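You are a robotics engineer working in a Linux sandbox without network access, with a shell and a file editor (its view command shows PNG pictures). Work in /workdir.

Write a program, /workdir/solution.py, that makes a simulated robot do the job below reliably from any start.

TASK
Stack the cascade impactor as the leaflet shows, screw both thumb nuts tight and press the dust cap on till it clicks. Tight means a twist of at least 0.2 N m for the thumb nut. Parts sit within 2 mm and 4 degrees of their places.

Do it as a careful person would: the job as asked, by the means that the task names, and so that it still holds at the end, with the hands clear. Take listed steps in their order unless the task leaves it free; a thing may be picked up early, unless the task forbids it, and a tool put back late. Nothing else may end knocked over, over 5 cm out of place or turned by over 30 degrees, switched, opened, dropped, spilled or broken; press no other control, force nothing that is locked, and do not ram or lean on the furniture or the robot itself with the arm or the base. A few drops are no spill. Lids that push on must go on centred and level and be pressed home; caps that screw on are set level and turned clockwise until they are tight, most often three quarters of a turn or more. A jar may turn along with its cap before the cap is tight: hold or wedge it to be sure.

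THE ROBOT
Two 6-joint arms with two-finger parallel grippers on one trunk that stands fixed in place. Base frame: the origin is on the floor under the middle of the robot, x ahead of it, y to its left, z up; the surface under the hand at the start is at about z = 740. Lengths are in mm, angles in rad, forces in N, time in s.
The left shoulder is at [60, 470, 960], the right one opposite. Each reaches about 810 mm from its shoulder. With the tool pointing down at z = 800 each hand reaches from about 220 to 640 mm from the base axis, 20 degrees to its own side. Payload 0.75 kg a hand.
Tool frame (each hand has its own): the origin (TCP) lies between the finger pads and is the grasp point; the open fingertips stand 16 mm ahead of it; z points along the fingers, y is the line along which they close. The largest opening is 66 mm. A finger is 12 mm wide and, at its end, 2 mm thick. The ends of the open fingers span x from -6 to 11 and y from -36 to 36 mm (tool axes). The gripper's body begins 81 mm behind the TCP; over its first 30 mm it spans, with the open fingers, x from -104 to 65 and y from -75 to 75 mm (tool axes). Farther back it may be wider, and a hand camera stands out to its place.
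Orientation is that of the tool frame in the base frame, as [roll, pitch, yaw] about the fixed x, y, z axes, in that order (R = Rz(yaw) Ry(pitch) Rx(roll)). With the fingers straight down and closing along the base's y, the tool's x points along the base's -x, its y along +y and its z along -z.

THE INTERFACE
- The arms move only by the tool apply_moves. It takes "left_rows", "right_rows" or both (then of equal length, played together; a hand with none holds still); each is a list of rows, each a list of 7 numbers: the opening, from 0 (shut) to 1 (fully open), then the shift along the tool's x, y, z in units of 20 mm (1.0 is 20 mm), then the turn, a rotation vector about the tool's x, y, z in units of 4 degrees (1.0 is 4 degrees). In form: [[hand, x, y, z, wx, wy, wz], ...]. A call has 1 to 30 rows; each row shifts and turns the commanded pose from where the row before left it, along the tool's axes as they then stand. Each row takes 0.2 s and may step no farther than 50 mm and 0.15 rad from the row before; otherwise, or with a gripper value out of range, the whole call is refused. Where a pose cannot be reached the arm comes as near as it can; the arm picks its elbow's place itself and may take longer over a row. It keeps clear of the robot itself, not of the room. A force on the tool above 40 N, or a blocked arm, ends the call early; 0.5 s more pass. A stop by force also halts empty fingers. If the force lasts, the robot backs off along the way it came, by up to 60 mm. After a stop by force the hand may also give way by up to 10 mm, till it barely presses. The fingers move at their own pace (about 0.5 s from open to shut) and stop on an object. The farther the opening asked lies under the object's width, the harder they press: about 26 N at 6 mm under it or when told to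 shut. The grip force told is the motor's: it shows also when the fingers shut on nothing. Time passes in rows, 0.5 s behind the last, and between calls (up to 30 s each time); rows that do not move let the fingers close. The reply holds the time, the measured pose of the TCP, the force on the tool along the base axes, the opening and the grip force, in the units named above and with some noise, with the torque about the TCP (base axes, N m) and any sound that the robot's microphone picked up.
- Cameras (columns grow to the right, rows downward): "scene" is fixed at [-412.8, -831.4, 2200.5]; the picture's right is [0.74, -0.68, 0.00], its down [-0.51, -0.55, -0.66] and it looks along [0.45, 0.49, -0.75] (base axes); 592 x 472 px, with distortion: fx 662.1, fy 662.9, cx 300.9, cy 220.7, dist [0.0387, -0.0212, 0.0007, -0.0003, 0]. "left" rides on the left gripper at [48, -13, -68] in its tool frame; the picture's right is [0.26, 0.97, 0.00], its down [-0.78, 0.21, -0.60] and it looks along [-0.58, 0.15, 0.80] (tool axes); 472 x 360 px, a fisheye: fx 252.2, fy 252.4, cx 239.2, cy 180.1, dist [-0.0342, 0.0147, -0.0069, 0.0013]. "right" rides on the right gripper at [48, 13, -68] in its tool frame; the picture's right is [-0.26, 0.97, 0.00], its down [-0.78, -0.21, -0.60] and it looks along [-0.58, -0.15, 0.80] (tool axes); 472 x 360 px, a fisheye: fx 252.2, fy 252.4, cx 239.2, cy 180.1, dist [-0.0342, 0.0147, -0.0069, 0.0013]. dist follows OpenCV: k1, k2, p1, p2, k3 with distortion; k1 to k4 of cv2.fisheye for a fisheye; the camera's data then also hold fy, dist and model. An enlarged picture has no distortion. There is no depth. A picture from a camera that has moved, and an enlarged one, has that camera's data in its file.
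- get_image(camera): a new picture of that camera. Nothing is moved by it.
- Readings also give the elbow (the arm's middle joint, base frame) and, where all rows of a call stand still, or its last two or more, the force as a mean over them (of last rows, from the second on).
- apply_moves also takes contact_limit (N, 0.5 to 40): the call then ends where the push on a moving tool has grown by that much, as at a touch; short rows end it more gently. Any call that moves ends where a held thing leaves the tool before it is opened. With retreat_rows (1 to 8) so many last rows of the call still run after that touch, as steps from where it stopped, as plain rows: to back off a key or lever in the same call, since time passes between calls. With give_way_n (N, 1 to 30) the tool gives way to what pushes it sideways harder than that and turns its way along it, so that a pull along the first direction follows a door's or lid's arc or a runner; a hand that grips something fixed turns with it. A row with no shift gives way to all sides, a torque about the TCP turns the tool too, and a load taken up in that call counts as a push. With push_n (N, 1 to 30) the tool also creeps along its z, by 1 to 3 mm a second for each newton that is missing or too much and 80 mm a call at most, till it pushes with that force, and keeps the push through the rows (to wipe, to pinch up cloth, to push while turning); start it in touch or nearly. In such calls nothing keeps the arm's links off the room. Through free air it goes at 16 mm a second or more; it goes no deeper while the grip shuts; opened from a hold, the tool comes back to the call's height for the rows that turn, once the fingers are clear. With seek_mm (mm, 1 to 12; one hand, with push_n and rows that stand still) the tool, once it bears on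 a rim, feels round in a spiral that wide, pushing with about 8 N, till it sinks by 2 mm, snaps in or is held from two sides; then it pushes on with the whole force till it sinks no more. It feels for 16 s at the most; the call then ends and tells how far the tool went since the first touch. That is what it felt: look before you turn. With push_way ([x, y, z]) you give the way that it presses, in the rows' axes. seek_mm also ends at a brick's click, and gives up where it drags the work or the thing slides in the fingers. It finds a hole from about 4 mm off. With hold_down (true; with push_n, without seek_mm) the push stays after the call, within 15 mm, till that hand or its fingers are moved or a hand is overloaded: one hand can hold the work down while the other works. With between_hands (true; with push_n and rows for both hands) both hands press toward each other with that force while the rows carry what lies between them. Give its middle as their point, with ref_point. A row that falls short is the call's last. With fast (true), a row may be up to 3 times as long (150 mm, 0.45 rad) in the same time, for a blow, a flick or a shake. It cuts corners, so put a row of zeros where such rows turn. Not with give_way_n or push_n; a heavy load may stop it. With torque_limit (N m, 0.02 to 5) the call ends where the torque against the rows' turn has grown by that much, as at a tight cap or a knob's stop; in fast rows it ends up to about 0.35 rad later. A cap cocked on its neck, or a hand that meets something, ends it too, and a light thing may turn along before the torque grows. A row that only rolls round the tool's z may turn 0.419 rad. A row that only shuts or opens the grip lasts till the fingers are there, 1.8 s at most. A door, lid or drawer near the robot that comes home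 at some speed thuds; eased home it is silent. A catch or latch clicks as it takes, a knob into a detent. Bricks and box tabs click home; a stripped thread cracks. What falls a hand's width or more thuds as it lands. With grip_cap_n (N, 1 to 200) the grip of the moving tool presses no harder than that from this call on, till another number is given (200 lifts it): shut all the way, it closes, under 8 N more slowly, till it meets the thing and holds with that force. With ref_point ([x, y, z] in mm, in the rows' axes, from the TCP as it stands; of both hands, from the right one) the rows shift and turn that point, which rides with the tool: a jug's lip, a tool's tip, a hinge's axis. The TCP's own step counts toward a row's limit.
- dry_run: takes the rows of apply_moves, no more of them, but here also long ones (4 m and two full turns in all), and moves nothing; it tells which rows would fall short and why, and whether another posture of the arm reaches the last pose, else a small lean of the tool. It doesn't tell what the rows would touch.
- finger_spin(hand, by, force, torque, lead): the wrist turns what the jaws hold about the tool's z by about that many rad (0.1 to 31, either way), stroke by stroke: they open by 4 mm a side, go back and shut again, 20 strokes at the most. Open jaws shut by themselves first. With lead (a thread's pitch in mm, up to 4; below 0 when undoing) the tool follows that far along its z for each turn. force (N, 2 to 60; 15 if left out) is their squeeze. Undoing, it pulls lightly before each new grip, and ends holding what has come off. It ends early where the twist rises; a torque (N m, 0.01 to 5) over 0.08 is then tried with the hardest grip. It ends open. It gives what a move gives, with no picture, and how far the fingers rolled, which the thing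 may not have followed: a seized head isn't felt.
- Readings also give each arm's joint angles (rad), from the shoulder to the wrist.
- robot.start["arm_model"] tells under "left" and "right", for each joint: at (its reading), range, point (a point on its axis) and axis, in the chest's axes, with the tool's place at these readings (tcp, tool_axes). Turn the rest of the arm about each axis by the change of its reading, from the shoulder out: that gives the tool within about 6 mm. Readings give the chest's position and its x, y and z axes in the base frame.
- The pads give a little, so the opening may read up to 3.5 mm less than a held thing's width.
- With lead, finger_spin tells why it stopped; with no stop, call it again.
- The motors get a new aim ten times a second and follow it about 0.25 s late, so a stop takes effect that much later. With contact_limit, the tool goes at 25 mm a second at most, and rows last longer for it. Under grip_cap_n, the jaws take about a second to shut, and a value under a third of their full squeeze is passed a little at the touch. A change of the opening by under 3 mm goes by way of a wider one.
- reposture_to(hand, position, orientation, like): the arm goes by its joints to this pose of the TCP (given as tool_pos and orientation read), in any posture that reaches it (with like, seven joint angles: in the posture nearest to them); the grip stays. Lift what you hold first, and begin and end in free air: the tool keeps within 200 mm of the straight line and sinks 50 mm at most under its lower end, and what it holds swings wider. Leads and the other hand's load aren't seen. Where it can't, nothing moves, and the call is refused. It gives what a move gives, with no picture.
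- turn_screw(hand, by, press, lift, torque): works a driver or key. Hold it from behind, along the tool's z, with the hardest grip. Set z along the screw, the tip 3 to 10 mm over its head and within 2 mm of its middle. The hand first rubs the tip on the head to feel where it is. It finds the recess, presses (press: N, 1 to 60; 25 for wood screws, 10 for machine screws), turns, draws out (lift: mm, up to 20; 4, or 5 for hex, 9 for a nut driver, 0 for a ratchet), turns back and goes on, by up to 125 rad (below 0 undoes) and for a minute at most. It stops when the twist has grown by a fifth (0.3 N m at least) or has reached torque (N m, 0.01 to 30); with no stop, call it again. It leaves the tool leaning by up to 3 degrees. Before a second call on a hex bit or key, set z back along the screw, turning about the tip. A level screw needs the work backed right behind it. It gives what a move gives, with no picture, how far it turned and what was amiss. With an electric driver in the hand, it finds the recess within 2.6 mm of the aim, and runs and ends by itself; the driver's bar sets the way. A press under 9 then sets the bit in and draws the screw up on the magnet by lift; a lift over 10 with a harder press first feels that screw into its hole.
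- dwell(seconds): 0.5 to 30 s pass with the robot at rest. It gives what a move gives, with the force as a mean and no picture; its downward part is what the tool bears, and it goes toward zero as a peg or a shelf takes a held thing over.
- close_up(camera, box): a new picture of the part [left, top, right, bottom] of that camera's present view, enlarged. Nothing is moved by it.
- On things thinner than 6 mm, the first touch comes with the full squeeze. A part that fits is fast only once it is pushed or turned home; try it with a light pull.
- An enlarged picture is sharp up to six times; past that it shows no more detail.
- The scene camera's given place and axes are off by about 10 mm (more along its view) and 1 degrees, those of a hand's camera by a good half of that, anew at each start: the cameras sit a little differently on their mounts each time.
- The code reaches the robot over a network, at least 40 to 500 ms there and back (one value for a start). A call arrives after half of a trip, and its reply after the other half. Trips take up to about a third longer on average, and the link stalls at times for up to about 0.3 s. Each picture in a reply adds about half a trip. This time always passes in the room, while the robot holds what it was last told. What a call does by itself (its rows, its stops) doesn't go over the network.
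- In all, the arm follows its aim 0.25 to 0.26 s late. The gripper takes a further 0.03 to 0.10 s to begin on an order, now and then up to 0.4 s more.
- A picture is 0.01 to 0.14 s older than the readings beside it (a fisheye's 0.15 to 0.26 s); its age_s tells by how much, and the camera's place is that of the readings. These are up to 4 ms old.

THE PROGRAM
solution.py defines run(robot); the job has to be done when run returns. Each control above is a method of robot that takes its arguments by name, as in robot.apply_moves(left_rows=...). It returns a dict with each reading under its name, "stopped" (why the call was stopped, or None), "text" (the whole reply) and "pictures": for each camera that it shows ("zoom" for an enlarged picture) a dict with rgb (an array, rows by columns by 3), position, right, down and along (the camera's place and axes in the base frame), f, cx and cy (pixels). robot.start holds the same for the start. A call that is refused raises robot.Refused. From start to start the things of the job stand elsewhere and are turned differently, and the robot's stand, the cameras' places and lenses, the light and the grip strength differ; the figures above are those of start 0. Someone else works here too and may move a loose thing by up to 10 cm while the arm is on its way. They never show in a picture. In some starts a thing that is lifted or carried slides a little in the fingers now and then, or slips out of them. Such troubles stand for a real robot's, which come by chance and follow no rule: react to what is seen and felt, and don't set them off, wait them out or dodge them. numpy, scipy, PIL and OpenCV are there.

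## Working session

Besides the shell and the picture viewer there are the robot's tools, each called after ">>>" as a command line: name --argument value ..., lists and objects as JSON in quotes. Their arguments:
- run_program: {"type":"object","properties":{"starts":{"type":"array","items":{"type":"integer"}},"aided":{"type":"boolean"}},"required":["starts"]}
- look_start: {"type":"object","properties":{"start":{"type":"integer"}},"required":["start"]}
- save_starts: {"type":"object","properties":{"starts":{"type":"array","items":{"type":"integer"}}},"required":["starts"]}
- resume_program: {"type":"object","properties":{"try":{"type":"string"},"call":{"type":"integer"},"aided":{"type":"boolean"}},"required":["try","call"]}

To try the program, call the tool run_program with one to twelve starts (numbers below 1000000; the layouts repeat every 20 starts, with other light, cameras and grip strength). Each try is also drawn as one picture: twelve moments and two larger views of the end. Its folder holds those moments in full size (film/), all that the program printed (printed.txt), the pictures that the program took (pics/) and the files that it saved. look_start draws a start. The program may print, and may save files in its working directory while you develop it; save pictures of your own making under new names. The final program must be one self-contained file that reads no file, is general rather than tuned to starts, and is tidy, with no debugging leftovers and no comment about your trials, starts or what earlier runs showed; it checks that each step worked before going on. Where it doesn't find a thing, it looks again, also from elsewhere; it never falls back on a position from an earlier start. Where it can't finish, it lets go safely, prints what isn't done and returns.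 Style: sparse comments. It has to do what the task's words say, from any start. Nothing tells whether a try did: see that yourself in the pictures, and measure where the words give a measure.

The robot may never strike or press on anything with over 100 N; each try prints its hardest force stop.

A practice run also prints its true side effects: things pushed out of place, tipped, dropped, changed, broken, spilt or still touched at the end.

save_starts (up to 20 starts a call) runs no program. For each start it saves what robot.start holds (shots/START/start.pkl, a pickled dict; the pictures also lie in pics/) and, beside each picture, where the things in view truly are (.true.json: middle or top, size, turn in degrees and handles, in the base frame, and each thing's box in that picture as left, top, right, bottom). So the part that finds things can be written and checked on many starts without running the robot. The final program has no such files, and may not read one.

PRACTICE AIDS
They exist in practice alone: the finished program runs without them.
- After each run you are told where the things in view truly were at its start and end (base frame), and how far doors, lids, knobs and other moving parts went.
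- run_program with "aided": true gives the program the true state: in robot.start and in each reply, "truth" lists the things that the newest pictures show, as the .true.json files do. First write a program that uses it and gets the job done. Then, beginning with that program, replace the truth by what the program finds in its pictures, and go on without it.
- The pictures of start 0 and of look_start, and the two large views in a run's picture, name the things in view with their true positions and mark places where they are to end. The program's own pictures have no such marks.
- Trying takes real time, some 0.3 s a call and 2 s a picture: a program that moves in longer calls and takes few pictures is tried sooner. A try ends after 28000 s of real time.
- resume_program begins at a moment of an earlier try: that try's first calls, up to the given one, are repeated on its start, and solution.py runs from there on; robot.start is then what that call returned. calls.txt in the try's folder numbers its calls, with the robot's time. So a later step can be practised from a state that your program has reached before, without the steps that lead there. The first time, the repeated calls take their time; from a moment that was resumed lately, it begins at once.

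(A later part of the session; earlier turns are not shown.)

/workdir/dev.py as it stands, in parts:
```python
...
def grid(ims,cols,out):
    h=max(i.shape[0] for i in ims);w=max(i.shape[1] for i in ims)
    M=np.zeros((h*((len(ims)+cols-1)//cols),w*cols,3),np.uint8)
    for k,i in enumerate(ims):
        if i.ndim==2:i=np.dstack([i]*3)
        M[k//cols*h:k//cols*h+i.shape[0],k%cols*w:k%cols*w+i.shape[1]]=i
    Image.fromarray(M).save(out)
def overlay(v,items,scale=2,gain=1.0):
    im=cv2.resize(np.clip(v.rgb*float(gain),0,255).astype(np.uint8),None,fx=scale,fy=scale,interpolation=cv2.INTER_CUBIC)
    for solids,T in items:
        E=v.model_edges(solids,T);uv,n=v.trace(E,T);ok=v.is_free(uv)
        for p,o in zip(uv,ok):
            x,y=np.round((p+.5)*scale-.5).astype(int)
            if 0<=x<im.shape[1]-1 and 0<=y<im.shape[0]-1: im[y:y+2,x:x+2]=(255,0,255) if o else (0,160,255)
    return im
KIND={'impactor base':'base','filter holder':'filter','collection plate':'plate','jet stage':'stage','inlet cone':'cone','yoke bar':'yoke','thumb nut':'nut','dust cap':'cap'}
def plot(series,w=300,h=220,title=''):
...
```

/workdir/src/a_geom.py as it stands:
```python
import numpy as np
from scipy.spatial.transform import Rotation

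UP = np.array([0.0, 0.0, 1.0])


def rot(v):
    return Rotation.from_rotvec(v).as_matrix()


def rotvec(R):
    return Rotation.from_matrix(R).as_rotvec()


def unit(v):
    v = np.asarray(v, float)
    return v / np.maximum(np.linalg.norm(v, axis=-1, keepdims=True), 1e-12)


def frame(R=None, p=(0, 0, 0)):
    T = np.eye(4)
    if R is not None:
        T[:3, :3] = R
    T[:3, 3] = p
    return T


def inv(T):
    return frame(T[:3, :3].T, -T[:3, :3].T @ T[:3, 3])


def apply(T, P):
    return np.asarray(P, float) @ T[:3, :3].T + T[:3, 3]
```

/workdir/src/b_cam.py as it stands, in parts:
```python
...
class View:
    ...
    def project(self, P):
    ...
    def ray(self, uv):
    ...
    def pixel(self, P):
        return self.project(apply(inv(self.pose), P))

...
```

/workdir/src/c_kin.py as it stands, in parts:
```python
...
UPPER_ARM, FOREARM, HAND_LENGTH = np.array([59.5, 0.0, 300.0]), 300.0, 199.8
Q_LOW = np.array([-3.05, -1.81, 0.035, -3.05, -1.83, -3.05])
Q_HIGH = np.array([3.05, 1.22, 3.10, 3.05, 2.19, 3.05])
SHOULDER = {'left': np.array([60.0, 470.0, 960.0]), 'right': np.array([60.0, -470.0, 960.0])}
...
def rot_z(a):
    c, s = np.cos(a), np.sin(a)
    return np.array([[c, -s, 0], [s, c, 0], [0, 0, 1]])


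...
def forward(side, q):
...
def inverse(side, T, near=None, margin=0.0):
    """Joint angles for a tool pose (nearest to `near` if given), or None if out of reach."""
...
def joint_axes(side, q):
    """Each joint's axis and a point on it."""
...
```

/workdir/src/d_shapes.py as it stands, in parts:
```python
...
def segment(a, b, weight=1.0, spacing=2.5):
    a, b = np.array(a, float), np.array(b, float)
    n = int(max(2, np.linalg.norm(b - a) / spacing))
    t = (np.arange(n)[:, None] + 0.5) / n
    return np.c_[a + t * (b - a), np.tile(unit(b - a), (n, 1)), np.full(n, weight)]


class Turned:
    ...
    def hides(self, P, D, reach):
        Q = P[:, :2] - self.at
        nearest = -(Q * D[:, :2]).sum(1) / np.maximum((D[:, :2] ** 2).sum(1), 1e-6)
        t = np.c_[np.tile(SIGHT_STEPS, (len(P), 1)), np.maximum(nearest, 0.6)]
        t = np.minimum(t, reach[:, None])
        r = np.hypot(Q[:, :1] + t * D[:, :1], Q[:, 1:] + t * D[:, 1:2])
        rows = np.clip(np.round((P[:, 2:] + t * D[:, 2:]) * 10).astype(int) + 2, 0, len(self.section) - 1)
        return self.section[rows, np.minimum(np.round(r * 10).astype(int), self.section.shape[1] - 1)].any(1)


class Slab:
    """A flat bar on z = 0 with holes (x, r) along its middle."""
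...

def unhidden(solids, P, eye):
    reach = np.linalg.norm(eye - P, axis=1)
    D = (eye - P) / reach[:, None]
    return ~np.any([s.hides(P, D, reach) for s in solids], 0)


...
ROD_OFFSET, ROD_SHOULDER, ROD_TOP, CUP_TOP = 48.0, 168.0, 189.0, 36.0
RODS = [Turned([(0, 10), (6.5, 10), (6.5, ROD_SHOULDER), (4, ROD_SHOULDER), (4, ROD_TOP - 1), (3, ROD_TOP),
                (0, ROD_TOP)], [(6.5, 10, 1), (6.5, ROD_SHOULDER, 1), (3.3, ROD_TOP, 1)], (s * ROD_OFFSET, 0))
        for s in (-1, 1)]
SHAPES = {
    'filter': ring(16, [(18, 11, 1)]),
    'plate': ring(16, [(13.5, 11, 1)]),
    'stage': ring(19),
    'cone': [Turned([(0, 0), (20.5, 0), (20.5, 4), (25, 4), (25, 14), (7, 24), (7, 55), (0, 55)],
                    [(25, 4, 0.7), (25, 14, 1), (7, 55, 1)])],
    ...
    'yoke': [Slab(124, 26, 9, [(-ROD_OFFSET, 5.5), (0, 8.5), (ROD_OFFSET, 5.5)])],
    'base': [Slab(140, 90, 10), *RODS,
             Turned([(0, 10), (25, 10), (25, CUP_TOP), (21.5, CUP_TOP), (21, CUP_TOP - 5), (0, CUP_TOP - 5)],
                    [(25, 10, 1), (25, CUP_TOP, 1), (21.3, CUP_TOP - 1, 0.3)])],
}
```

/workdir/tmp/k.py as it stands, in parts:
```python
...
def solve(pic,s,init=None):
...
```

```bash
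cd /workdir; export OMP_NUM_THREADS=1; python3 - <<'E'
s=open('src/d_shapes.py').read()
s=s.replace('''def unhidden(''','''class Placed:
    """Solids set at a pose within a larger assembly."""

    def __init__(self, solids, pose):
        self.solids, self.pose, self.back = solids, pose, inv(pose)

    def edges(self, eye):
        E = np.vstack([s.edges(apply(self.back, eye)) for s in self.solids])
        return np.c_[apply(self.pose, E[:, :3]), E[:, 3:6] @ self.pose[:3, :3].T, E[:, 6]]

    def hides(self, P, D, reach):
        return np.any([s.hides(apply(self.back, P), D @ self.pose[:3, :3], reach) for s in self.solids], 0)


FINGERTIP = 15.6
# Sections of a finger: distance from the tip, x from and to, y from and to (beyond half the gap).
FINGER = np.array([[0, -1.2, 8.6, 0, 2], [14, -6.2, 11.5, 1.4, 8.2], [28, -11.2, 14.4, 2.8, 14.3],
                   [45, -17.2, 18, 4.5, 21.8], [52, -20.5, 21, 5, 25], [58, -24, 26, 5.3, 27],
                   [68, -29, 29.5, 6.3, 28.5], [76, -27, 27, 7, 29], [90, -21, 21, 7, 29]])


class Fingers:
    """Both fingers in the tool's frame."""

    def __init__(self, gap):
        self.half = max(gap, 0) / 2

    def corner(self, section, x, y, side):
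        row = FINGER[section]
        return row[1 + x], side * (self.half + row[3 + y]), FINGERTIP - row[0]

    def sections(self, side):
        return np.array([[self.corner(k, x, y, side) for x in (0, 1) for y in (0, 1)] for k in range(len(FINGER))])

    def edges(self, eye):
        lines = (((0, 1, 0), (0, 0, 0)), ((0, 0, 0), (3, 0, 0)), ((0, 1, 1), (2, 1, 1)))
        return np.vstack([segment(self.corner(*a, side), self.corner(*b, side), spacing=1.0)
                          for side in (-1, 1) for a, b in lines])

    def hides(self, P, D, reach):
        return np.zeros(len(P), bool)


class SolidFingers(Fingers):
    def hides(self, P, D, reach):
        t = np.maximum(reach[:, None] - np.arange(15, 125, 3.0), 0)
        X = P[:, None] + t[..., None] * D[:, None]
        s, y = FINGERTIP - X[..., 2], np.abs(X[..., 1]) - self.half
        x0, x1, y0, y1 = (np.interp(s, FINGER[:, 0], FINGER[:, k]) for k in range(1, 5))
        return ((s > -1) & (X[..., 0] > x0 - 1) & (X[..., 0] < x1 + 1) & (y > y0 - 0.3) & (y < y1 + 1)).any(1)


def unhidden(''',1)
s=s.replace("rows = np.clip(np.round((P[:, 2:] + t * D[:, 2:]) * 10).astype(int) + 2, 0, len(self.section) - 1)","rows = np.clip(np.round((P[:, 2:] + t * D[:, 2:]) * 10).astype(int) + 2, 0, len(self.section) - 1)")
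open('src/d_shapes.py','w').write(s)
E
cat > src/e_fit.py <<'E'
from d_shapes import *
from collections import namedtuple

Fit = namedtuple('Fit', 'pose information slope match shown')


def sample(image, uv):
    uv = np.asarray(uv, np.float32)
    flat = uv.reshape(-1, uv.shape[-2], 2)
    out = cv2.remap(image, flat[..., 0], flat[..., 1], cv2.INTER_LINEAR, borderMode=cv2.BORDER_REPLICATE)
    return out.reshape(uv.shape[:-1] + image.shape[2:])


def nudge(T, d):
    return frame(rot(d[3:]) @ T[:3, :3], T[:3, 3] + d[:3])


def difference(A, B):
    return np.r_[A[:3, 3] - B[:3, 3], rotvec(A[:3, :3] @ B[:3, :3].T)]


def spread(shift, turn):
    return np.diag(np.square(np.r_[np.broadcast_to(shift, 3), np.broadcast_to(turn, 3)]))


class EdgeView(View):
    """A picture prepared for laying models over its edges."""

    def __init__(self, pic):
        super().__init__(pic)
        self.smooth = cv2.GaussianBlur(self.rgb.astype(np.float32), (0, 0), 0.7)
        tone = np.log(self.smooth + 25)
        gx, gy = cv2.Sobel(tone, -1, 1, 0) / 8, cv2.Sobel(tone, -1, 0, 1) / 8
        power = (gx * gx + gy * gy).sum(-1)
        self.grain = np.dstack([(gx * gx - gy * gy).sum(-1), 2 * (gx * gy).sum(-1)]) / (power + 0.004)[..., None]
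        self.inside = np.zeros((self.h, self.w), np.uint8)
        self.inside[3:-3, 3:-3] = 1
        if self.model == 'fisheye':
            v, u = np.mgrid[:self.h, :self.w]
            self.inside[np.hypot(u - self.c[0], v - self.c[1]) > 0.98 * self.f[0]] = 0
        self.blockers = []

    def shows(self, uv):
        k = np.round(uv).astype(int)
        return self.inside[np.clip(k[..., 1], 0, self.h - 1), np.clip(k[..., 0], 0, self.w - 1)] > 0

    def model_edges(self, solids, T):
        """The edge points of a model that this picture can show, and their share of all that face it."""
        eye = apply(inv(T), self.pose[:3, 3])
        E = np.vstack([s.edges(eye) for s in solids])
        E = E[unhidden(solids, E[:, :3], eye)]
        whole = max(E[:, 6].sum(), 1)
        P = apply(inv(self.pose) @ T, E[:, :3])
        E = E[self.shows(self.project(P)) & (P[:, 2] > 10)]
        for others, B in self.blockers:
            to_blocker = inv(self.pose @ B) @ T
            E = E[unhidden(others, apply(to_blocker, E[:, :3]), apply(to_blocker, eye))]
        return E, E[:, 6].sum() / whole

    def trace(self, E, T):
        """Pixels and unit normals of model edges."""
        M = inv(self.pose) @ T
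        uv = self.project(apply(M, E[:, :3]))
        along = self.project(apply(M, E[:, :3] + 0.2 * E[:, 3:6])) - uv
        return uv, unit(along[:, ::-1] * [1, -1])

    def search(self, solids, T, reach, scales=(1.0,)):
        """Slides the model over the picture; gives the best score and the pose moved there."""
        E = self.model_edges(solids, T)[0]
        uv, n = self.trace(E, T)
        origin = self.pixel(T[:3, 3])
        wanted = (np.c_[n[:, 0] ** 2 - n[:, 1] ** 2, 2 * n[:, 0] * n[:, 1]] * E[:, 6:]).astype(np.float32)
        pad = 2 * reach + 1
        grain = np.pad(self.grain * self.inside[..., None], ((pad, pad), (pad, pad), (0, 0)))
        windows = np.lib.stride_tricks.sliding_window_view(grain, (pad, pad), (0, 1))
        best = (-1.0, T)
        for scale in scales:
            k = np.round(origin + (uv - origin) * scale).astype(int) + pad - reach
            k = np.clip(k, 0, [self.w + pad, self.h + pad])
            total = np.einsum('ncvu,nc->vu', windows[k[:, 1], k[:, 0]], wanted)
            v, u = np.unravel_index(total.argmax(), total.shape)
            score = total[v, u] / (E[:, 6].sum() + 5)
            if score > best[0]:
                far = np.linalg.norm(T[:3, 3] - self.pose[:3, 3]) / scale
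                best = (score, frame(T[:3, :3], apply(self.pose, self.ray(origin + [u - reach, v - reach]) * far)))
        return best

    def nearest_edges(self, uv, n, width):
        steps = np.arange(-int(5 * width) - 3, int(5 * width) + 4) * 0.5
        line = sample(self.smooth, uv[:, None] + steps[:, None] * n[:, None])
        rise = line[:, 2:] - line[:, :-2]
        level = line[:, 2:-2] + 25
        a, b, c = (np.linalg.norm(r / level, axis=-1) for r in (rise[:, :-2], rise[:, 1:-1], rise[:, 2:]))
        place = steps[2:-2] + 0.25 * (a - c) / np.minimum(a - 2 * b + c, -1e-6)
        strength = np.where((b >= a) & (b > c), b * b / (b * b + 0.004), 0)
        pick = np.arange(len(uv)), (strength * np.sqrt(b) * np.exp(-0.5 * (steps[2:-2] / width) ** 2)).argmax(1)
        offset = np.clip(place[pick], steps[0], steps[-1])
        g = unit(sample(self.grain, uv + offset[:, None] * n))
        aligned = g[:, 0] * (n[:, 0] ** 2 - n[:, 1] ** 2) + g[:, 1] * 2 * n[:, 0] * n[:, 1]
        return offset, strength[pick] * np.clip(2 * aligned - 0.8, 0, 1)

    def fit(self, solids, T, slack, prior=None, widths=(2.5, 1.5, 1, 1)):
        """Refines a pose on the edges; slack is the covariance of the prior pose (base axes)."""
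        prior = T if prior is None else prior
        pull = np.linalg.inv(slack)
        for k, width in enumerate(widths):
            if k % 2 == 0:
                E, shown = self.model_edges(solids, T)
            if len(E) < 15:
                return Fit(T, np.zeros((6, 6)), np.zeros(6), 0.0, 0.0)
            uv, n = self.trace(E, T)
            offset, strength = self.nearest_edges(uv, n, width)
            arm = E[:, :3] @ T[:3, :3].T
            G = np.stack([((self.pixel(arm + T[:3, 3] + 0.1 * e) - uv) * n).sum(1) * 10 for e in np.eye(3)], 1)
            J = np.c_[G, np.cross(arm, G)]
            miss = offset
            for _ in range(4):
                w = E[:, 6] * strength / (1 + (miss / (0.6 * width)) ** 2) ** 2
                H = (J * w[:, None]).T @ J
                step = np.linalg.solve(H + pull, J.T @ (w * offset) + pull @ difference(prior, T))
                miss = offset - J @ step
            T = nudge(T, step)
        met = E[:, 6] * np.minimum(2 * strength, 1) * np.exp(-0.5 * (miss / width) ** 2)
        return Fit(T, H, J.T @ (w * miss), met.sum() / E[:, 6].sum(), shown)
E
cat > src/f_colour.py <<'E'
from e_fit import *

TABLE = 740.0
CELL = 2.0
GRID_X, GRID_Y = np.arange(150, 780, CELL), np.arange(-640, 640, CELL)
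GRID = np.stack(np.meshgrid(GRID_X, GRID_Y, indexing='ij'), -1)
# Hue range (degrees) and saturation range in log colour ratios, balanced on the mat.
HUES = {'mat': (185, 255, 0.09, 0.25), 'green': (202, 240, 0.25, 9), 'teal': (160, 200, 0.2, 9),
        'blue': (100, 155, 0.25, 9), 'purple': (40, 90, 0.2, 9), 'red': (340, 380, 0.28, 9),
        'orange': (300, 335, 0.4, 9), 'yellow': (255, 300, 0.23, 9), 'beige': (272, 320, 0.09, 0.23)}


def disc_mean(mask, outer, inner=0.0):
    n = int(outer / CELL)
    r = np.hypot(*np.mgrid[-n:n + 1, -n:n + 1]) * CELL
    kernel = ((r <= outer) & (r >= inner)).astype(np.float32)
    return cv2.filter2D(mask.astype(np.float32), -1, kernel / kernel.sum())


class Plan:
    """A picture laid flat on the table, with each cell sorted by colour."""

    def __init__(self, view, height=12.0):
        uv = view.pixel(np.dstack([GRID, np.full(GRID.shape[:2], TABLE + height)]))
        eye = view.pose[:3, 3]
        self.seen = view.shows(uv) & (sample(view.uncovered, uv) > 0)
        self.seen &= np.linalg.norm(GRID - eye[:2], axis=-1) < 1.5 * (eye[2] - TABLE)
        tone = np.log(sample(view.smooth, uv) + 6)
        tint, light = tone[..., ::2] - tone[..., 1:2], tone.max(-1)
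        mat_tint, mat_light = np.array([-0.17, -0.12]), 5.0
        for width in (0.11, 0.06, 0.04):
            like = self.seen & (np.linalg.norm(tint - mat_tint, axis=-1) < width)
            if like.sum() > 200:
                mat_tint, mat_light = np.median(tint[like], 0), np.median(light[like])
        tint = tint - mat_tint - [0.125, 0.105]
        hue, vivid = np.degrees(np.arctan2(tint[..., 1], tint[..., 0])), np.linalg.norm(tint, axis=-1)
        self.colour = {name: self.seen & ((hue - a) % 360 < b - a) & (vivid > low) & (vivid <= high)
                       for name, (a, b, low, high) in HUES.items()}
        dark = light < mat_light - 0.7
        self.colour['black'] = self.seen & dark & (vivid < 0.2)
        self.colour['grey'] = self.seen & ~dark & (vivid < 0.09)

    def spots(self, zones):
        """Places where every zone (colours, inner and outer radius, share wanted) is met, best first."""
        score = np.ones(self.seen.shape)
        for colours, inner, outer, share in zones:
            seen = disc_mean(self.seen, outer, inner)
            found = disc_mean(np.any([self.colour[c] for c in colours.split()], 0), outer, inner) / (seen + 0.05)
            score *= np.where((found > share) & (seen > 0.55), found, 0)
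        score = cv2.GaussianBlur(score, (0, 0), 1.5)
        out = []
        while score.max() > 0.005 and len(out) < 6:
            out.append(GRID[np.unravel_index(score.argmax(), score.shape)])
            score[np.linalg.norm(GRID - out[-1], axis=-1) < 30] = 0
        return out

    def bars(self):
        """Middles and directions of long teal patches."""
        count, labels = cv2.connectedComponents(self.colour['teal'].astype(np.uint8))
        out = []
        for k in np.flatnonzero(np.bincount(labels.ravel(), minlength=count) * CELL**2 > 1500):
            if k:
                middle, size, angle = cv2.minAreaRect(GRID[labels == k].astype(np.float32))
                if 105 < max(size) < 150 and min(size) < 45:
                    out.append((np.array(middle), np.radians(angle + 90 * (size[1] > size[0]))))
        return out


Kind = namedtuple('Kind', 'solids count zones radius height width tip_height')


def stage(colour):
    return Kind(SHAPES['stage'], 1, [(colour, 0, 14, 0.6), (colour, 16, 23, 0.6), ('mat', 34, 42, 0.35)], 25, 19, 50, 6.5)


KINDS = {
    'red stage': stage('red'), 'blue stage': stage('blue'), 'yellow stage': stage('yellow'),
    'filter holder': Kind(SHAPES['filter'], 1, [('purple', 19, 25, 0.5), ('mat', 34, 42, 0.35)], 25, 16, 50, 5.5),
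    'green stage': stage('green'),
    'yoke bar': Kind(SHAPES['yoke'], 1, None, 63, 9, 26, 2.0),
    'dust cap': Kind(SHAPES['cap'], 1, [('orange', 0, 8, 0.6), ('mat', 20, 27, 0.45)], 10, 15, 20, 4.0),
    'base': Kind(SHAPES['base'], 1, [('black', 0, 24, 0.35), ('grey', 34, 44, 0.35), ('mat', 85, 100, 0.3)],
                 84, ROD_TOP, 0, 0),
    'inlet cone': Kind(SHAPES['cone'], 1, [('black', 0, 23, 0.6), ('mat', 34, 42, 0.35)], 25, 55, 14, 36.0),
    'collection plate': Kind(SHAPES['plate'], 4, [('beige', 0, 10, 0.5), ('grey black', 16, 24, 0.3),
                                                  ('mat', 34, 42, 0.35)], 25, 16, 50, 5.5),
    'thumb nut': Kind(SHAPES['nut'], 2, [('yellow beige', 6, 12, 0.5), ('mat', 21, 28, 0.5)], 13.5, 15, 27, 5.0),
}
E
cat > src/g_world.py <<'E'
from f_colour import *
from c_kin import *

# Per arm: joint offsets, sag under weight, the root's pose, the hand's pose, and what is left over nearby.
ARM_ERRORS = np.r_[[0.05] * 6, [0.003, 0.006, 0.015, 0.015], [5.0] * 3, [0.012] * 3, [1.0] * 3, [0.006] * 3,
                   [0.5] * 3, [0.002] * 3]
LEFT_OVER = slice(22, 28)


def weight_torques(side, q):
    axes, points = joint_axes(side, q)
    loads = ((7.8, 0.3 * points[1] + 0.7 * points[2], 2), (7.4, (points[2] + points[3]) / 2, 3),
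             (7.8, points[3] + 80 * axes[5], 6))
    torques = np.zeros(6)
    for weight, place, joints in loads:
        lever = place - points[:joints]
        torques[:joints] += weight * (axes[:joints, 1] * lever[:, 0] - axes[:joints, 0] * lever[:, 1]) / 1000
    return torques


def camera_mount(side):
    s = 1 if side == 'right' else -1
    axes = [[-0.256 * s, -0.7757, -0.577], [0.9667, -0.2053 * s, -0.1528 * s], [0, -0.5967, 0.8024]]
    return frame(rot(rotvec(axes)), [47.7, 12.65 * s, -68.3])


class Thing:
    def __init__(self, name, slot):
        self.name, self.kind, self.slot = name, KINDS[name], slot
        self.solids = list(self.kind.solids)
        self.known = False
        self.loose = True


class World:
    """A Kalman filter over both arms' errors and the places of the things on the table."""

    def __init__(self):
        n = len(ARM_ERRORS)
        self.arm_slot = {'left': slice(0, n), 'right': slice(n, 2 * n)}
        names = [name for name, kind in KINDS.items() for _ in range(kind.count)]
        self.things = [Thing(name, slice(2 * n + 3 * k, 2 * n + 3 * k + 3)) for k, name in enumerate(names)]
        self.base = self.named('base')[0]
        self.mount = {side: camera_mount(side) for side in SHOULDER}
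        self.x = np.zeros(2 * n + 3 * len(names))
        self.loosen()

    def named(self, name):
        return [t for t in self.things if t.name == name]

    def loosen(self):
        self.P = np.diag(np.square(np.r_[ARM_ERRORS, ARM_ERRORS, [30, 30, 0.2] * len(self.things)]))
        self.last_q = {}

    def put(self, thing, place, yaw, doubt):
        k = thing.slot
        self.x[k], self.P[k], self.P[:, k] = (*place[:2], yaw), 0, 0
        self.P[k, k] = np.diag(np.square([doubt, doubt, doubt / 100]))
        thing.known = True

    def unsettle(self, thing, doubt):
        self.P[thing.slot, thing.slot] += np.diag(np.square([doubt, doubt, doubt / 100]))

    def pose(self, thing):
        x, y, yaw = self.x[thing.slot]
        return frame(rot_z(yaw), (x, y, TABLE))

    def ends(self, side, e):
        root = frame(None, SHOULDER[side]) @ frame(rot(e[13:16]), e[10:13]) @ frame(None, -SHOULDER[side])
        return root, frame(rot(e[19:22]), e[16:19])

    def bend(self, side, q, e):
        return e[:6] + np.r_[0, e[6:10], 0] * weight_torques(side, q)

    def tool(self, side, q, e=None):
        """The tool's true pose at these joint readings."""
        e = self.x[self.arm_slot[side]] if e is None else e
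        root, hand = self.ends(side, e)
        return nudge(root @ forward(side, q + self.bend(side, q, e)) @ hand, e[LEFT_OVER])

    def joints(self, side, T, near=None, margin=0.02):
        """The joint readings at which the tool truly has this pose."""
        e = self.x[self.arm_slot[side]]
        root, hand = self.ends(side, e)
        true = inverse(side, inv(root) @ nudge(T, -e[LEFT_OVER]) @ inv(hand), near)
        if true is None:
            return None
        q = true - self.bend(side, true - e[:6], e)
        straight = np.arctan2(UPPER_ARM[0], UPPER_ARM[2])
        free = np.all(q > Q_LOW + margin) and np.all(q < Q_HIGH - margin)
        return q if free and min(q[2], true[2]) > straight + 0.1 + 2 * margin else None

    def enter(self, view):
        """Lets the left-over error fade with the way travelled since this arm's last picture."""
        side = view.side
        keep = np.exp(-np.linalg.norm(view.q - self.last_q.get(side, view.q + 9)) / 0.7)
        k = np.arange(len(self.x))[self.arm_slot[side]][LEFT_OVER]
        self.x[k] *= keep
        self.P[k] *= keep
        self.P[:, k] *= keep
        self.P[k, k] += (1.06 - keep**2) * ARM_ERRORS[LEFT_OVER] ** 2
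        self.last_q[side] = view.q
        e = self.x[self.arm_slot[side]]
        T = self.tool(side, view.q)
        view.sway = np.stack([difference(self.tool(side, view.q, e + d), T) / d.sum()
                              for d in np.diag(ARM_ERRORS / 100)], 1)
        view.pose = T @ self.mount[side]

    def sensitivity(self, view, thing):
        """How the thing's seeming pose in this picture depends on the state."""
        lever = self.pose(thing)[:3, 3] - (view.pose @ inv(self.mount[view.side]))[:3, 3]
        A = np.zeros((6, len(self.x)))
        A[:, self.arm_slot[view.side]] = -np.r_[view.sway[:3] + np.cross(view.sway[3:].T, lever).T, view.sway[3:]]
        A[[0, 1, 5], thing.slot] = np.eye(3)
        return A

    def measure(self, view, thing, start=None):
        """Fits a thing where it is expected, or at `start`."""
        T = self.pose(thing)
        A = self.sensitivity(view, thing)
        slack = A @ self.P @ A.T + spread(0.4, 0.004)
        far = np.linalg.norm(T[:3, 3] - view.pose[:3, 3])
        if start is None:
            doubt = np.sqrt(np.linalg.eigvalsh(slack[:3, :3])[-1])
            start = T
            if doubt * view.f[0] / far > 0.8 and thing is not self.base:
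                start = view.search(thing.solids, T, int(np.clip(3 * doubt * view.f[0] / far, 3, 16)))[1]
        widths = (4, 3, 2, 1.5, 1, 1) if thing is self.base else (2.5, 1.5, 1, 1)
        return view.fit(thing.solids, start, 2 * slack, T, widths)

    def absorb(self, view, thing, fit):
        """Takes a fit into the filter, unless it is poor or contradicts what is known."""
        if fit.match < 0.4 or fit.shown < (0.1 if thing is self.base else 0.5):
            return False
        A = self.sensitivity(view, thing)
        floor = spread(0.1, 0.001) if thing is self.base else spread(0.15, 0.01)
        temper = np.linalg.inv(np.eye(6) + fit.information @ floor)
        H = temper @ fit.information
        b = H @ difference(fit.pose, self.pose(thing)) + temper @ fit.slope
        C = A @ self.P @ A.T
        S = np.linalg.inv(np.eye(6) + H @ C)
        if (S @ b) @ (C + floor) @ (S @ b) > 40:
            return False
        gain = self.P @ A.T @ S
        self.x += gain @ b
        self.P -= gain @ H @ A @ self.P
        self.P = (self.P + self.P.T) / 2
        view.pose = self.tool(view.side, view.q) @ self.mount[view.side]
        return True

    def confirm(self, view, thing):
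        return self.absorb(view, thing, self.measure(view, thing))

    def candidates(self, view, plan, name):
        """Poses at which the picture shows such a thing standing on the table, best first."""
        kind, solids = KINDS[name], self.named(name)[0].solids
        if name == 'yoke bar':
            guesses = [[frame(rot_z(yaw), (*p, TABLE))] for p, yaw in plan.bars()]
        elif name == 'base':
            eye = view.pose[:3, 3]
            guesses = [[frame(rot_z(yaw), (*(p + (eye[:2] - p) * 12 / (eye[2] - TABLE)), TABLE))
                        for yaw in np.radians(np.arange(0, 180, 4))] for p in plan.spots(kind.zones)[:2]]
        else:
            guesses = [[frame(None, (*p, TABLE))] for p in plan.spots(kind.zones)]
        fits = []
        for group in guesses:
            outline = solids[:2] if name == 'base' else solids
            reach = int((14 if name == 'base' else 8) * view.f[0] / np.linalg.norm(group[0][:3, 3] - view.pose[:3, 3]))
            T = max((view.search(outline, T, reach, (0.96, 1.0, 1.04)) for T in group), key=lambda found: found[0])[1]
            fit = view.fit(outline, T, spread(8.0, (0.02, 0.02, 0.1)))
            if name == 'base':
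                fit = view.fit(solids, fit.pose, spread(8.0, (0.02, 0.02, 0.1)), widths=(4, 3, 2, 1.5, 1, 1))
            if fit.match > 0.42 and fit.shown > 0.6:
                fits.append(fit)
        return [fit.pose for fit in sorted(fits, key=lambda fit: -fit.match)]

    def discover(self, view, names):
        """Finds things of these kinds by colour and outline; gives those that the picture shows."""
        plan, seen = Plan(view), []
        found = {name: [inv(view.pose) @ T for T in self.candidates(view, plan, name)] for name in names}
        for name in names:
            for in_camera in found[name]:
                T = view.pose @ in_camera
                options = [t for t in self.named(name) if t.loose and t not in seen]
                near = [t for t in options if t.known and np.linalg.norm(self.x[t.slot][:2] - T[:2, 3])
                        < (70 if t.kind.count == 1 else 25)]
                thing = next(iter(near + [t for t in options if not t.known]), None)
                if thing is None:
                    continue
                was_known, yaw = thing.known, np.arctan2(T[1, 0], T[0, 0])
                if not was_known:
                    self.put(thing, T[:3, 3], yaw, 30.0)
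                elif np.cos(yaw - self.x[thing.slot][2]) < 0:
                    T = T @ frame(rot_z(np.pi))
                if self.absorb(view, thing, self.measure(view, thing, T)):
                    seen.append(thing)
                else:
                    thing.known = was_known
        return seen

    def find_mount(self, view, gap):
        """Where the camera truly sits on the hand, from the outline of the open fingers."""
        view.pose, fingers = camera_mount(view.side), [Fingers(gap)]
        T = view.search(fingers, np.eye(4), 45, np.arange(0.84, 1.19, 0.02))[1]
        fit = view.fit(fingers, T, spread(5.0, 0.006), np.eye(4))
        if fit.match > 0.7:
            self.mount[view.side] = inv(fit.pose) @ view.pose
        return fit.match > 0.7

    def mask_fingers(self, view, gap):
        to_camera = inv(self.mount[view.side])
        view.blockers = [([SolidFingers(gap)], to_camera)]
        covered = np.zeros((view.h, view.w), np.uint8)
        for side in (-1, 1):
            rings = Fingers(gap).sections(side)
            rings = np.concatenate([rings, (rings + rings[:, [1, 3, 0, 2]]) / 2], 1)
            for pair in zip(rings, rings[1:]):
                uv = view.project(apply(to_camera, np.vstack(pair)))
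                cv2.fillConvexPoly(covered, cv2.convexHull(np.clip(uv, -3000, 3000).astype(np.int32)), 1)
        view.uncovered = 1 - cv2.dilate(covered, np.ones((7, 7), np.uint8))
E
python3 - <<'E'
s=open('/workdir/src/d_shapes.py').read()
s=s.replace("'base': [Slab(140, 90, 10), *RODS,","'base': [Slab(140, 90, 10),").replace("(21.3, CUP_TOP - 1, 0.3)])],","(21.3, CUP_TOP - 1, 0.3)]), *RODS],")
open('/workdir/src/d_shapes.py','w').write(s)
s=open('/workdir/dev.py').read()
s=s.replace("E=v.model_edges(solids,T);uv,n=v.trace(E,T);ok=v.is_free(uv)","E=v.model_edges(solids,T)[0];uv,n=v.trace(E,T);ok=v.shows(uv)")
open('/workdir/dev.py','w').write(s)
E
cat > tmp/lag.py <<'E'
import sys;sys.path.insert(0,'/workdir')
from dev import *
from g_world import *
ims=[];im2=[]
D=[]
for s in (13,18):
  L=pickle.load(open(f'runs/005_start{s}/log.pkl','rb'))
  for a,b in zip(L,L[1:]):
    if a['h']!=b['h'] or np.allclose(a['qc'],b['qc']):continue
    h=b['h'];ax,pt=joint_axes(h,b['q']);p=forward(h,b['q'])[:3,3]
    tq=np.cross(ax,p-pt)@b['r'][h+'_ft_force']/1000+ax@b['r'][h+'_ft_torque']
    D.append((b['qc']-a['qc'],(b['qc']-b['q'])*1000,weight_torques(h,b['q']),tq,np.full(6,s)))
D=np.array(D)
for j in range(6):
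    up=D[:,0,j]>.03;dn=D[:,0,j]<-.03;x=D[:,2,j] if j not in(0,5) else D[:,0,j]
    ims.append(plot([(x[up],D[up,1,j]),(x[dn],D[dn,1,j])],title=f'pull{j} vs tau'))
    k=D[:,4,0]==13
    im2.append(plot([(D[k,1,j],D[k,3,j]),(D[~k,1,j],D[~k,3,j])],title=f'torque{j} vs pull'))
    print(j,np.linalg.lstsq(np.c_[D[:,1,j]/1000,D[:,2,j],np.ones(len(D))],D[:,3,j],rcond=None)[0])
grid(ims+im2,6,'tmp/a.png')
E
python3 tmp/lag.py
```

```text
0 [-13.3    0.     0.03]
1 [-2.66  0.1  -0.48]
2 [-107.77    0.11   -0.98]
3 [1.89 0.25 0.  ]
4 [15.2   1.07 -0.03]
5 [0.18 0.   0.  ]
```

View /workdir/tmp/a.png

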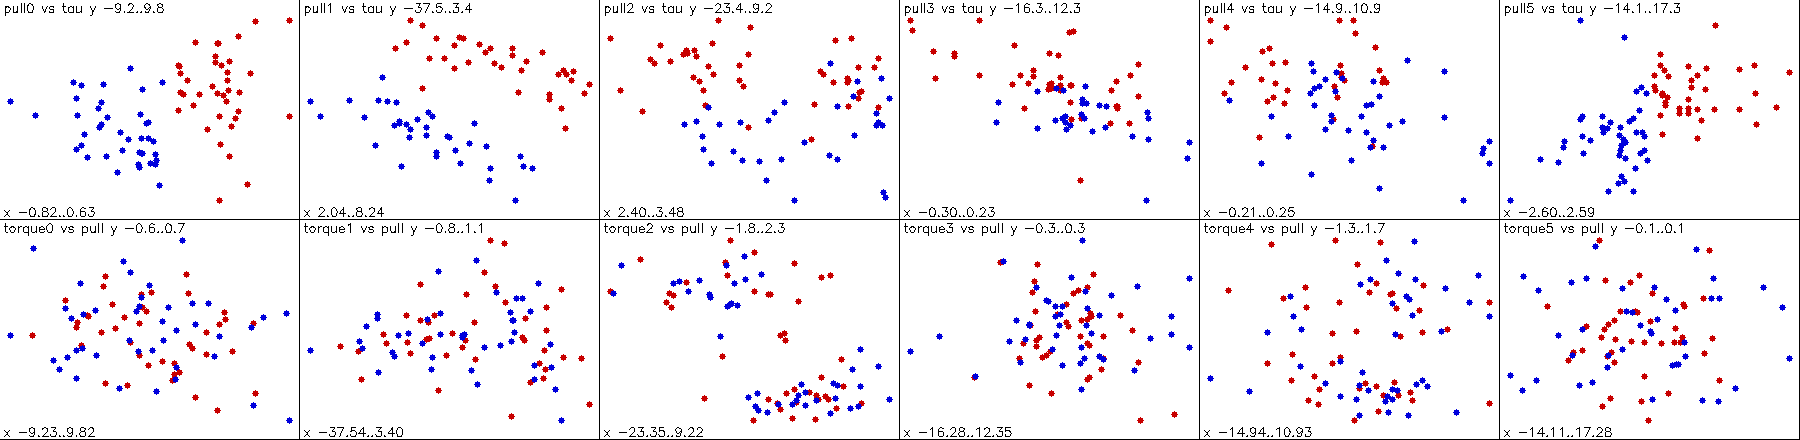

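```bash
cd /workdir && ls -la . src tmp | head -100 && wc -l src/*.py
```

```text
.:
total 48
drwxr-xr-x  8 agent agent 4096 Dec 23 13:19 .
drwxr-xr-x 22 root  root  4096 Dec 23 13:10 ..
-rw-r--r--  1 agent agent 1906 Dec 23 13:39 dev.py
-rw-r--r--  1 agent agent  661 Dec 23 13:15 mont.py
drwxr-xr-x  2 agent agent 4096 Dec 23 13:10 pics
drwxr-xr-x  9 agent agent 4096 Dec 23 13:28 runs
drwxr-xr-x 22 agent agent 4096 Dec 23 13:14 shots
-rw-r--r--  1 agent agent 3269 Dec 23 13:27 solution.py
drwxr-xr-x  3 agent agent 4096 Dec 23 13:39 src
drwxr-xr-x  3 agent agent 4096 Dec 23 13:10 start0
drwxr-xr-x  2 agent agent 4096 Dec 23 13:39 tmp

src:
total 60
drwxr-xr-x 3 agent agent  4096 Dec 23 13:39 .
drwxr-xr-x 8 agent agent  4096 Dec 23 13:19 ..
drwxr-xr-x 2 agent agent  4096 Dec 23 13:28 __pycache__
-rw-r--r-- 1 agent agent   612 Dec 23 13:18 a_geom.py
-rw-r--r-- 1 agent agent  2186 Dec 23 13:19 b_cam.py
-rw-r--r-- 1 agent agent  2551 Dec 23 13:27 c_kin.py
-rw-r--r-- 1 agent agent  7157 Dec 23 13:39 d_shapes.py
-rw-r--r-- 1 agent agent  6019 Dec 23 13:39 e_fit.py
-rw-r--r-- 1 agent agent  4667 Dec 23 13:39 f_colour.py
-rw-r--r-- 1 agent agent 10497 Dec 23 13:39 g_world.py

tmp:
total 102244
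drwxr-xr-x 2 agent agent     4096 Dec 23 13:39 .
drwxr-xr-x 8 agent agent     4096 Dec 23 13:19 ..
-rw-r--r-- 1 agent agent    28516 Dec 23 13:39 a.png
-rw-r--r-- 1 agent agent  2431032 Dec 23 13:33 a13.png
-rw-r--r-- 1 agent agent  2218686 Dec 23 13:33 a18.png
-rw-r--r-- 1 agent agent  3463697 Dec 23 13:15 b.png
-rw-r--r-- 1 agent agent      399 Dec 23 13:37 c.py
-rw-r--r-- 1 agent agent     1502 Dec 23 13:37 c2.py
-rw-r--r-- 1 agent agent 30782308 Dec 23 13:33 cal13.pkl
-rw-r--r-- 1 agent agent 30782176 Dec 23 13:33 cal18.pkl
-rw-r--r-- 1 agent agent      925 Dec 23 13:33 f.py
-rw-r--r-- 1 agent agent     2581 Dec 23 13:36 f2.py
-rw-r--r-- 1 agent agent      695 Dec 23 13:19 g.py
-rw-r--r-- 1 agent agent     2968 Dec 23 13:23 h.py
-rw-r--r-- 1 agent agent     1599 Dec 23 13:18 j.py
-rw-r--r-- 1 agent agent     2232 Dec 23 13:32 k.py
-rw-r--r-- 1 agent agent      939 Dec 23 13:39 lag.py
-rw-r--r-- 1 agent agent     2740 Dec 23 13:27 m.py
-rw-r--r-- 1 agent agent     1057 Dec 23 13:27 m2.py
-rw-r--r-- 1 agent agent  2006140 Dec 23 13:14 m_left0.png
-rw-r--r-- 1 agent agent  1963780 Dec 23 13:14 m_left1.png
-rw-r--r-- 1 agent agent  1968848 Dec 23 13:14 m_right0.png
-rw-r--r-- 1 agent agent  1957534 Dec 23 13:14 m_right1.png
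-rw-r--r-- 1 agent agent  3222994 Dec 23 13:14 m_scene0.png
-rw-r--r-- 1 agent agent  3285427 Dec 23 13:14 m_scene1.png
-rw-r--r-- 1 agent agent     1118 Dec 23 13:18 r.py
-rw-r--r-- 1 agent agent 10209511 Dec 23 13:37 st0.pkl
-rw-r--r-- 1 agent agent 10209511 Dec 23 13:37 st1.pkl
-rw-r--r-- 1 agent agent    51052 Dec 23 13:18 truth.pkl
-rw-r--r-- 1 agent agent    28775 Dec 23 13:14 truth.txt
   33 src/a_geom.py
   53 src/b_cam.py
   65 src/c_kin.py
  157 src/d_shapes.py
  124 src/e_fit.py
   88 src/f_colour.py
  220 src/g_world.py
  740 total
```

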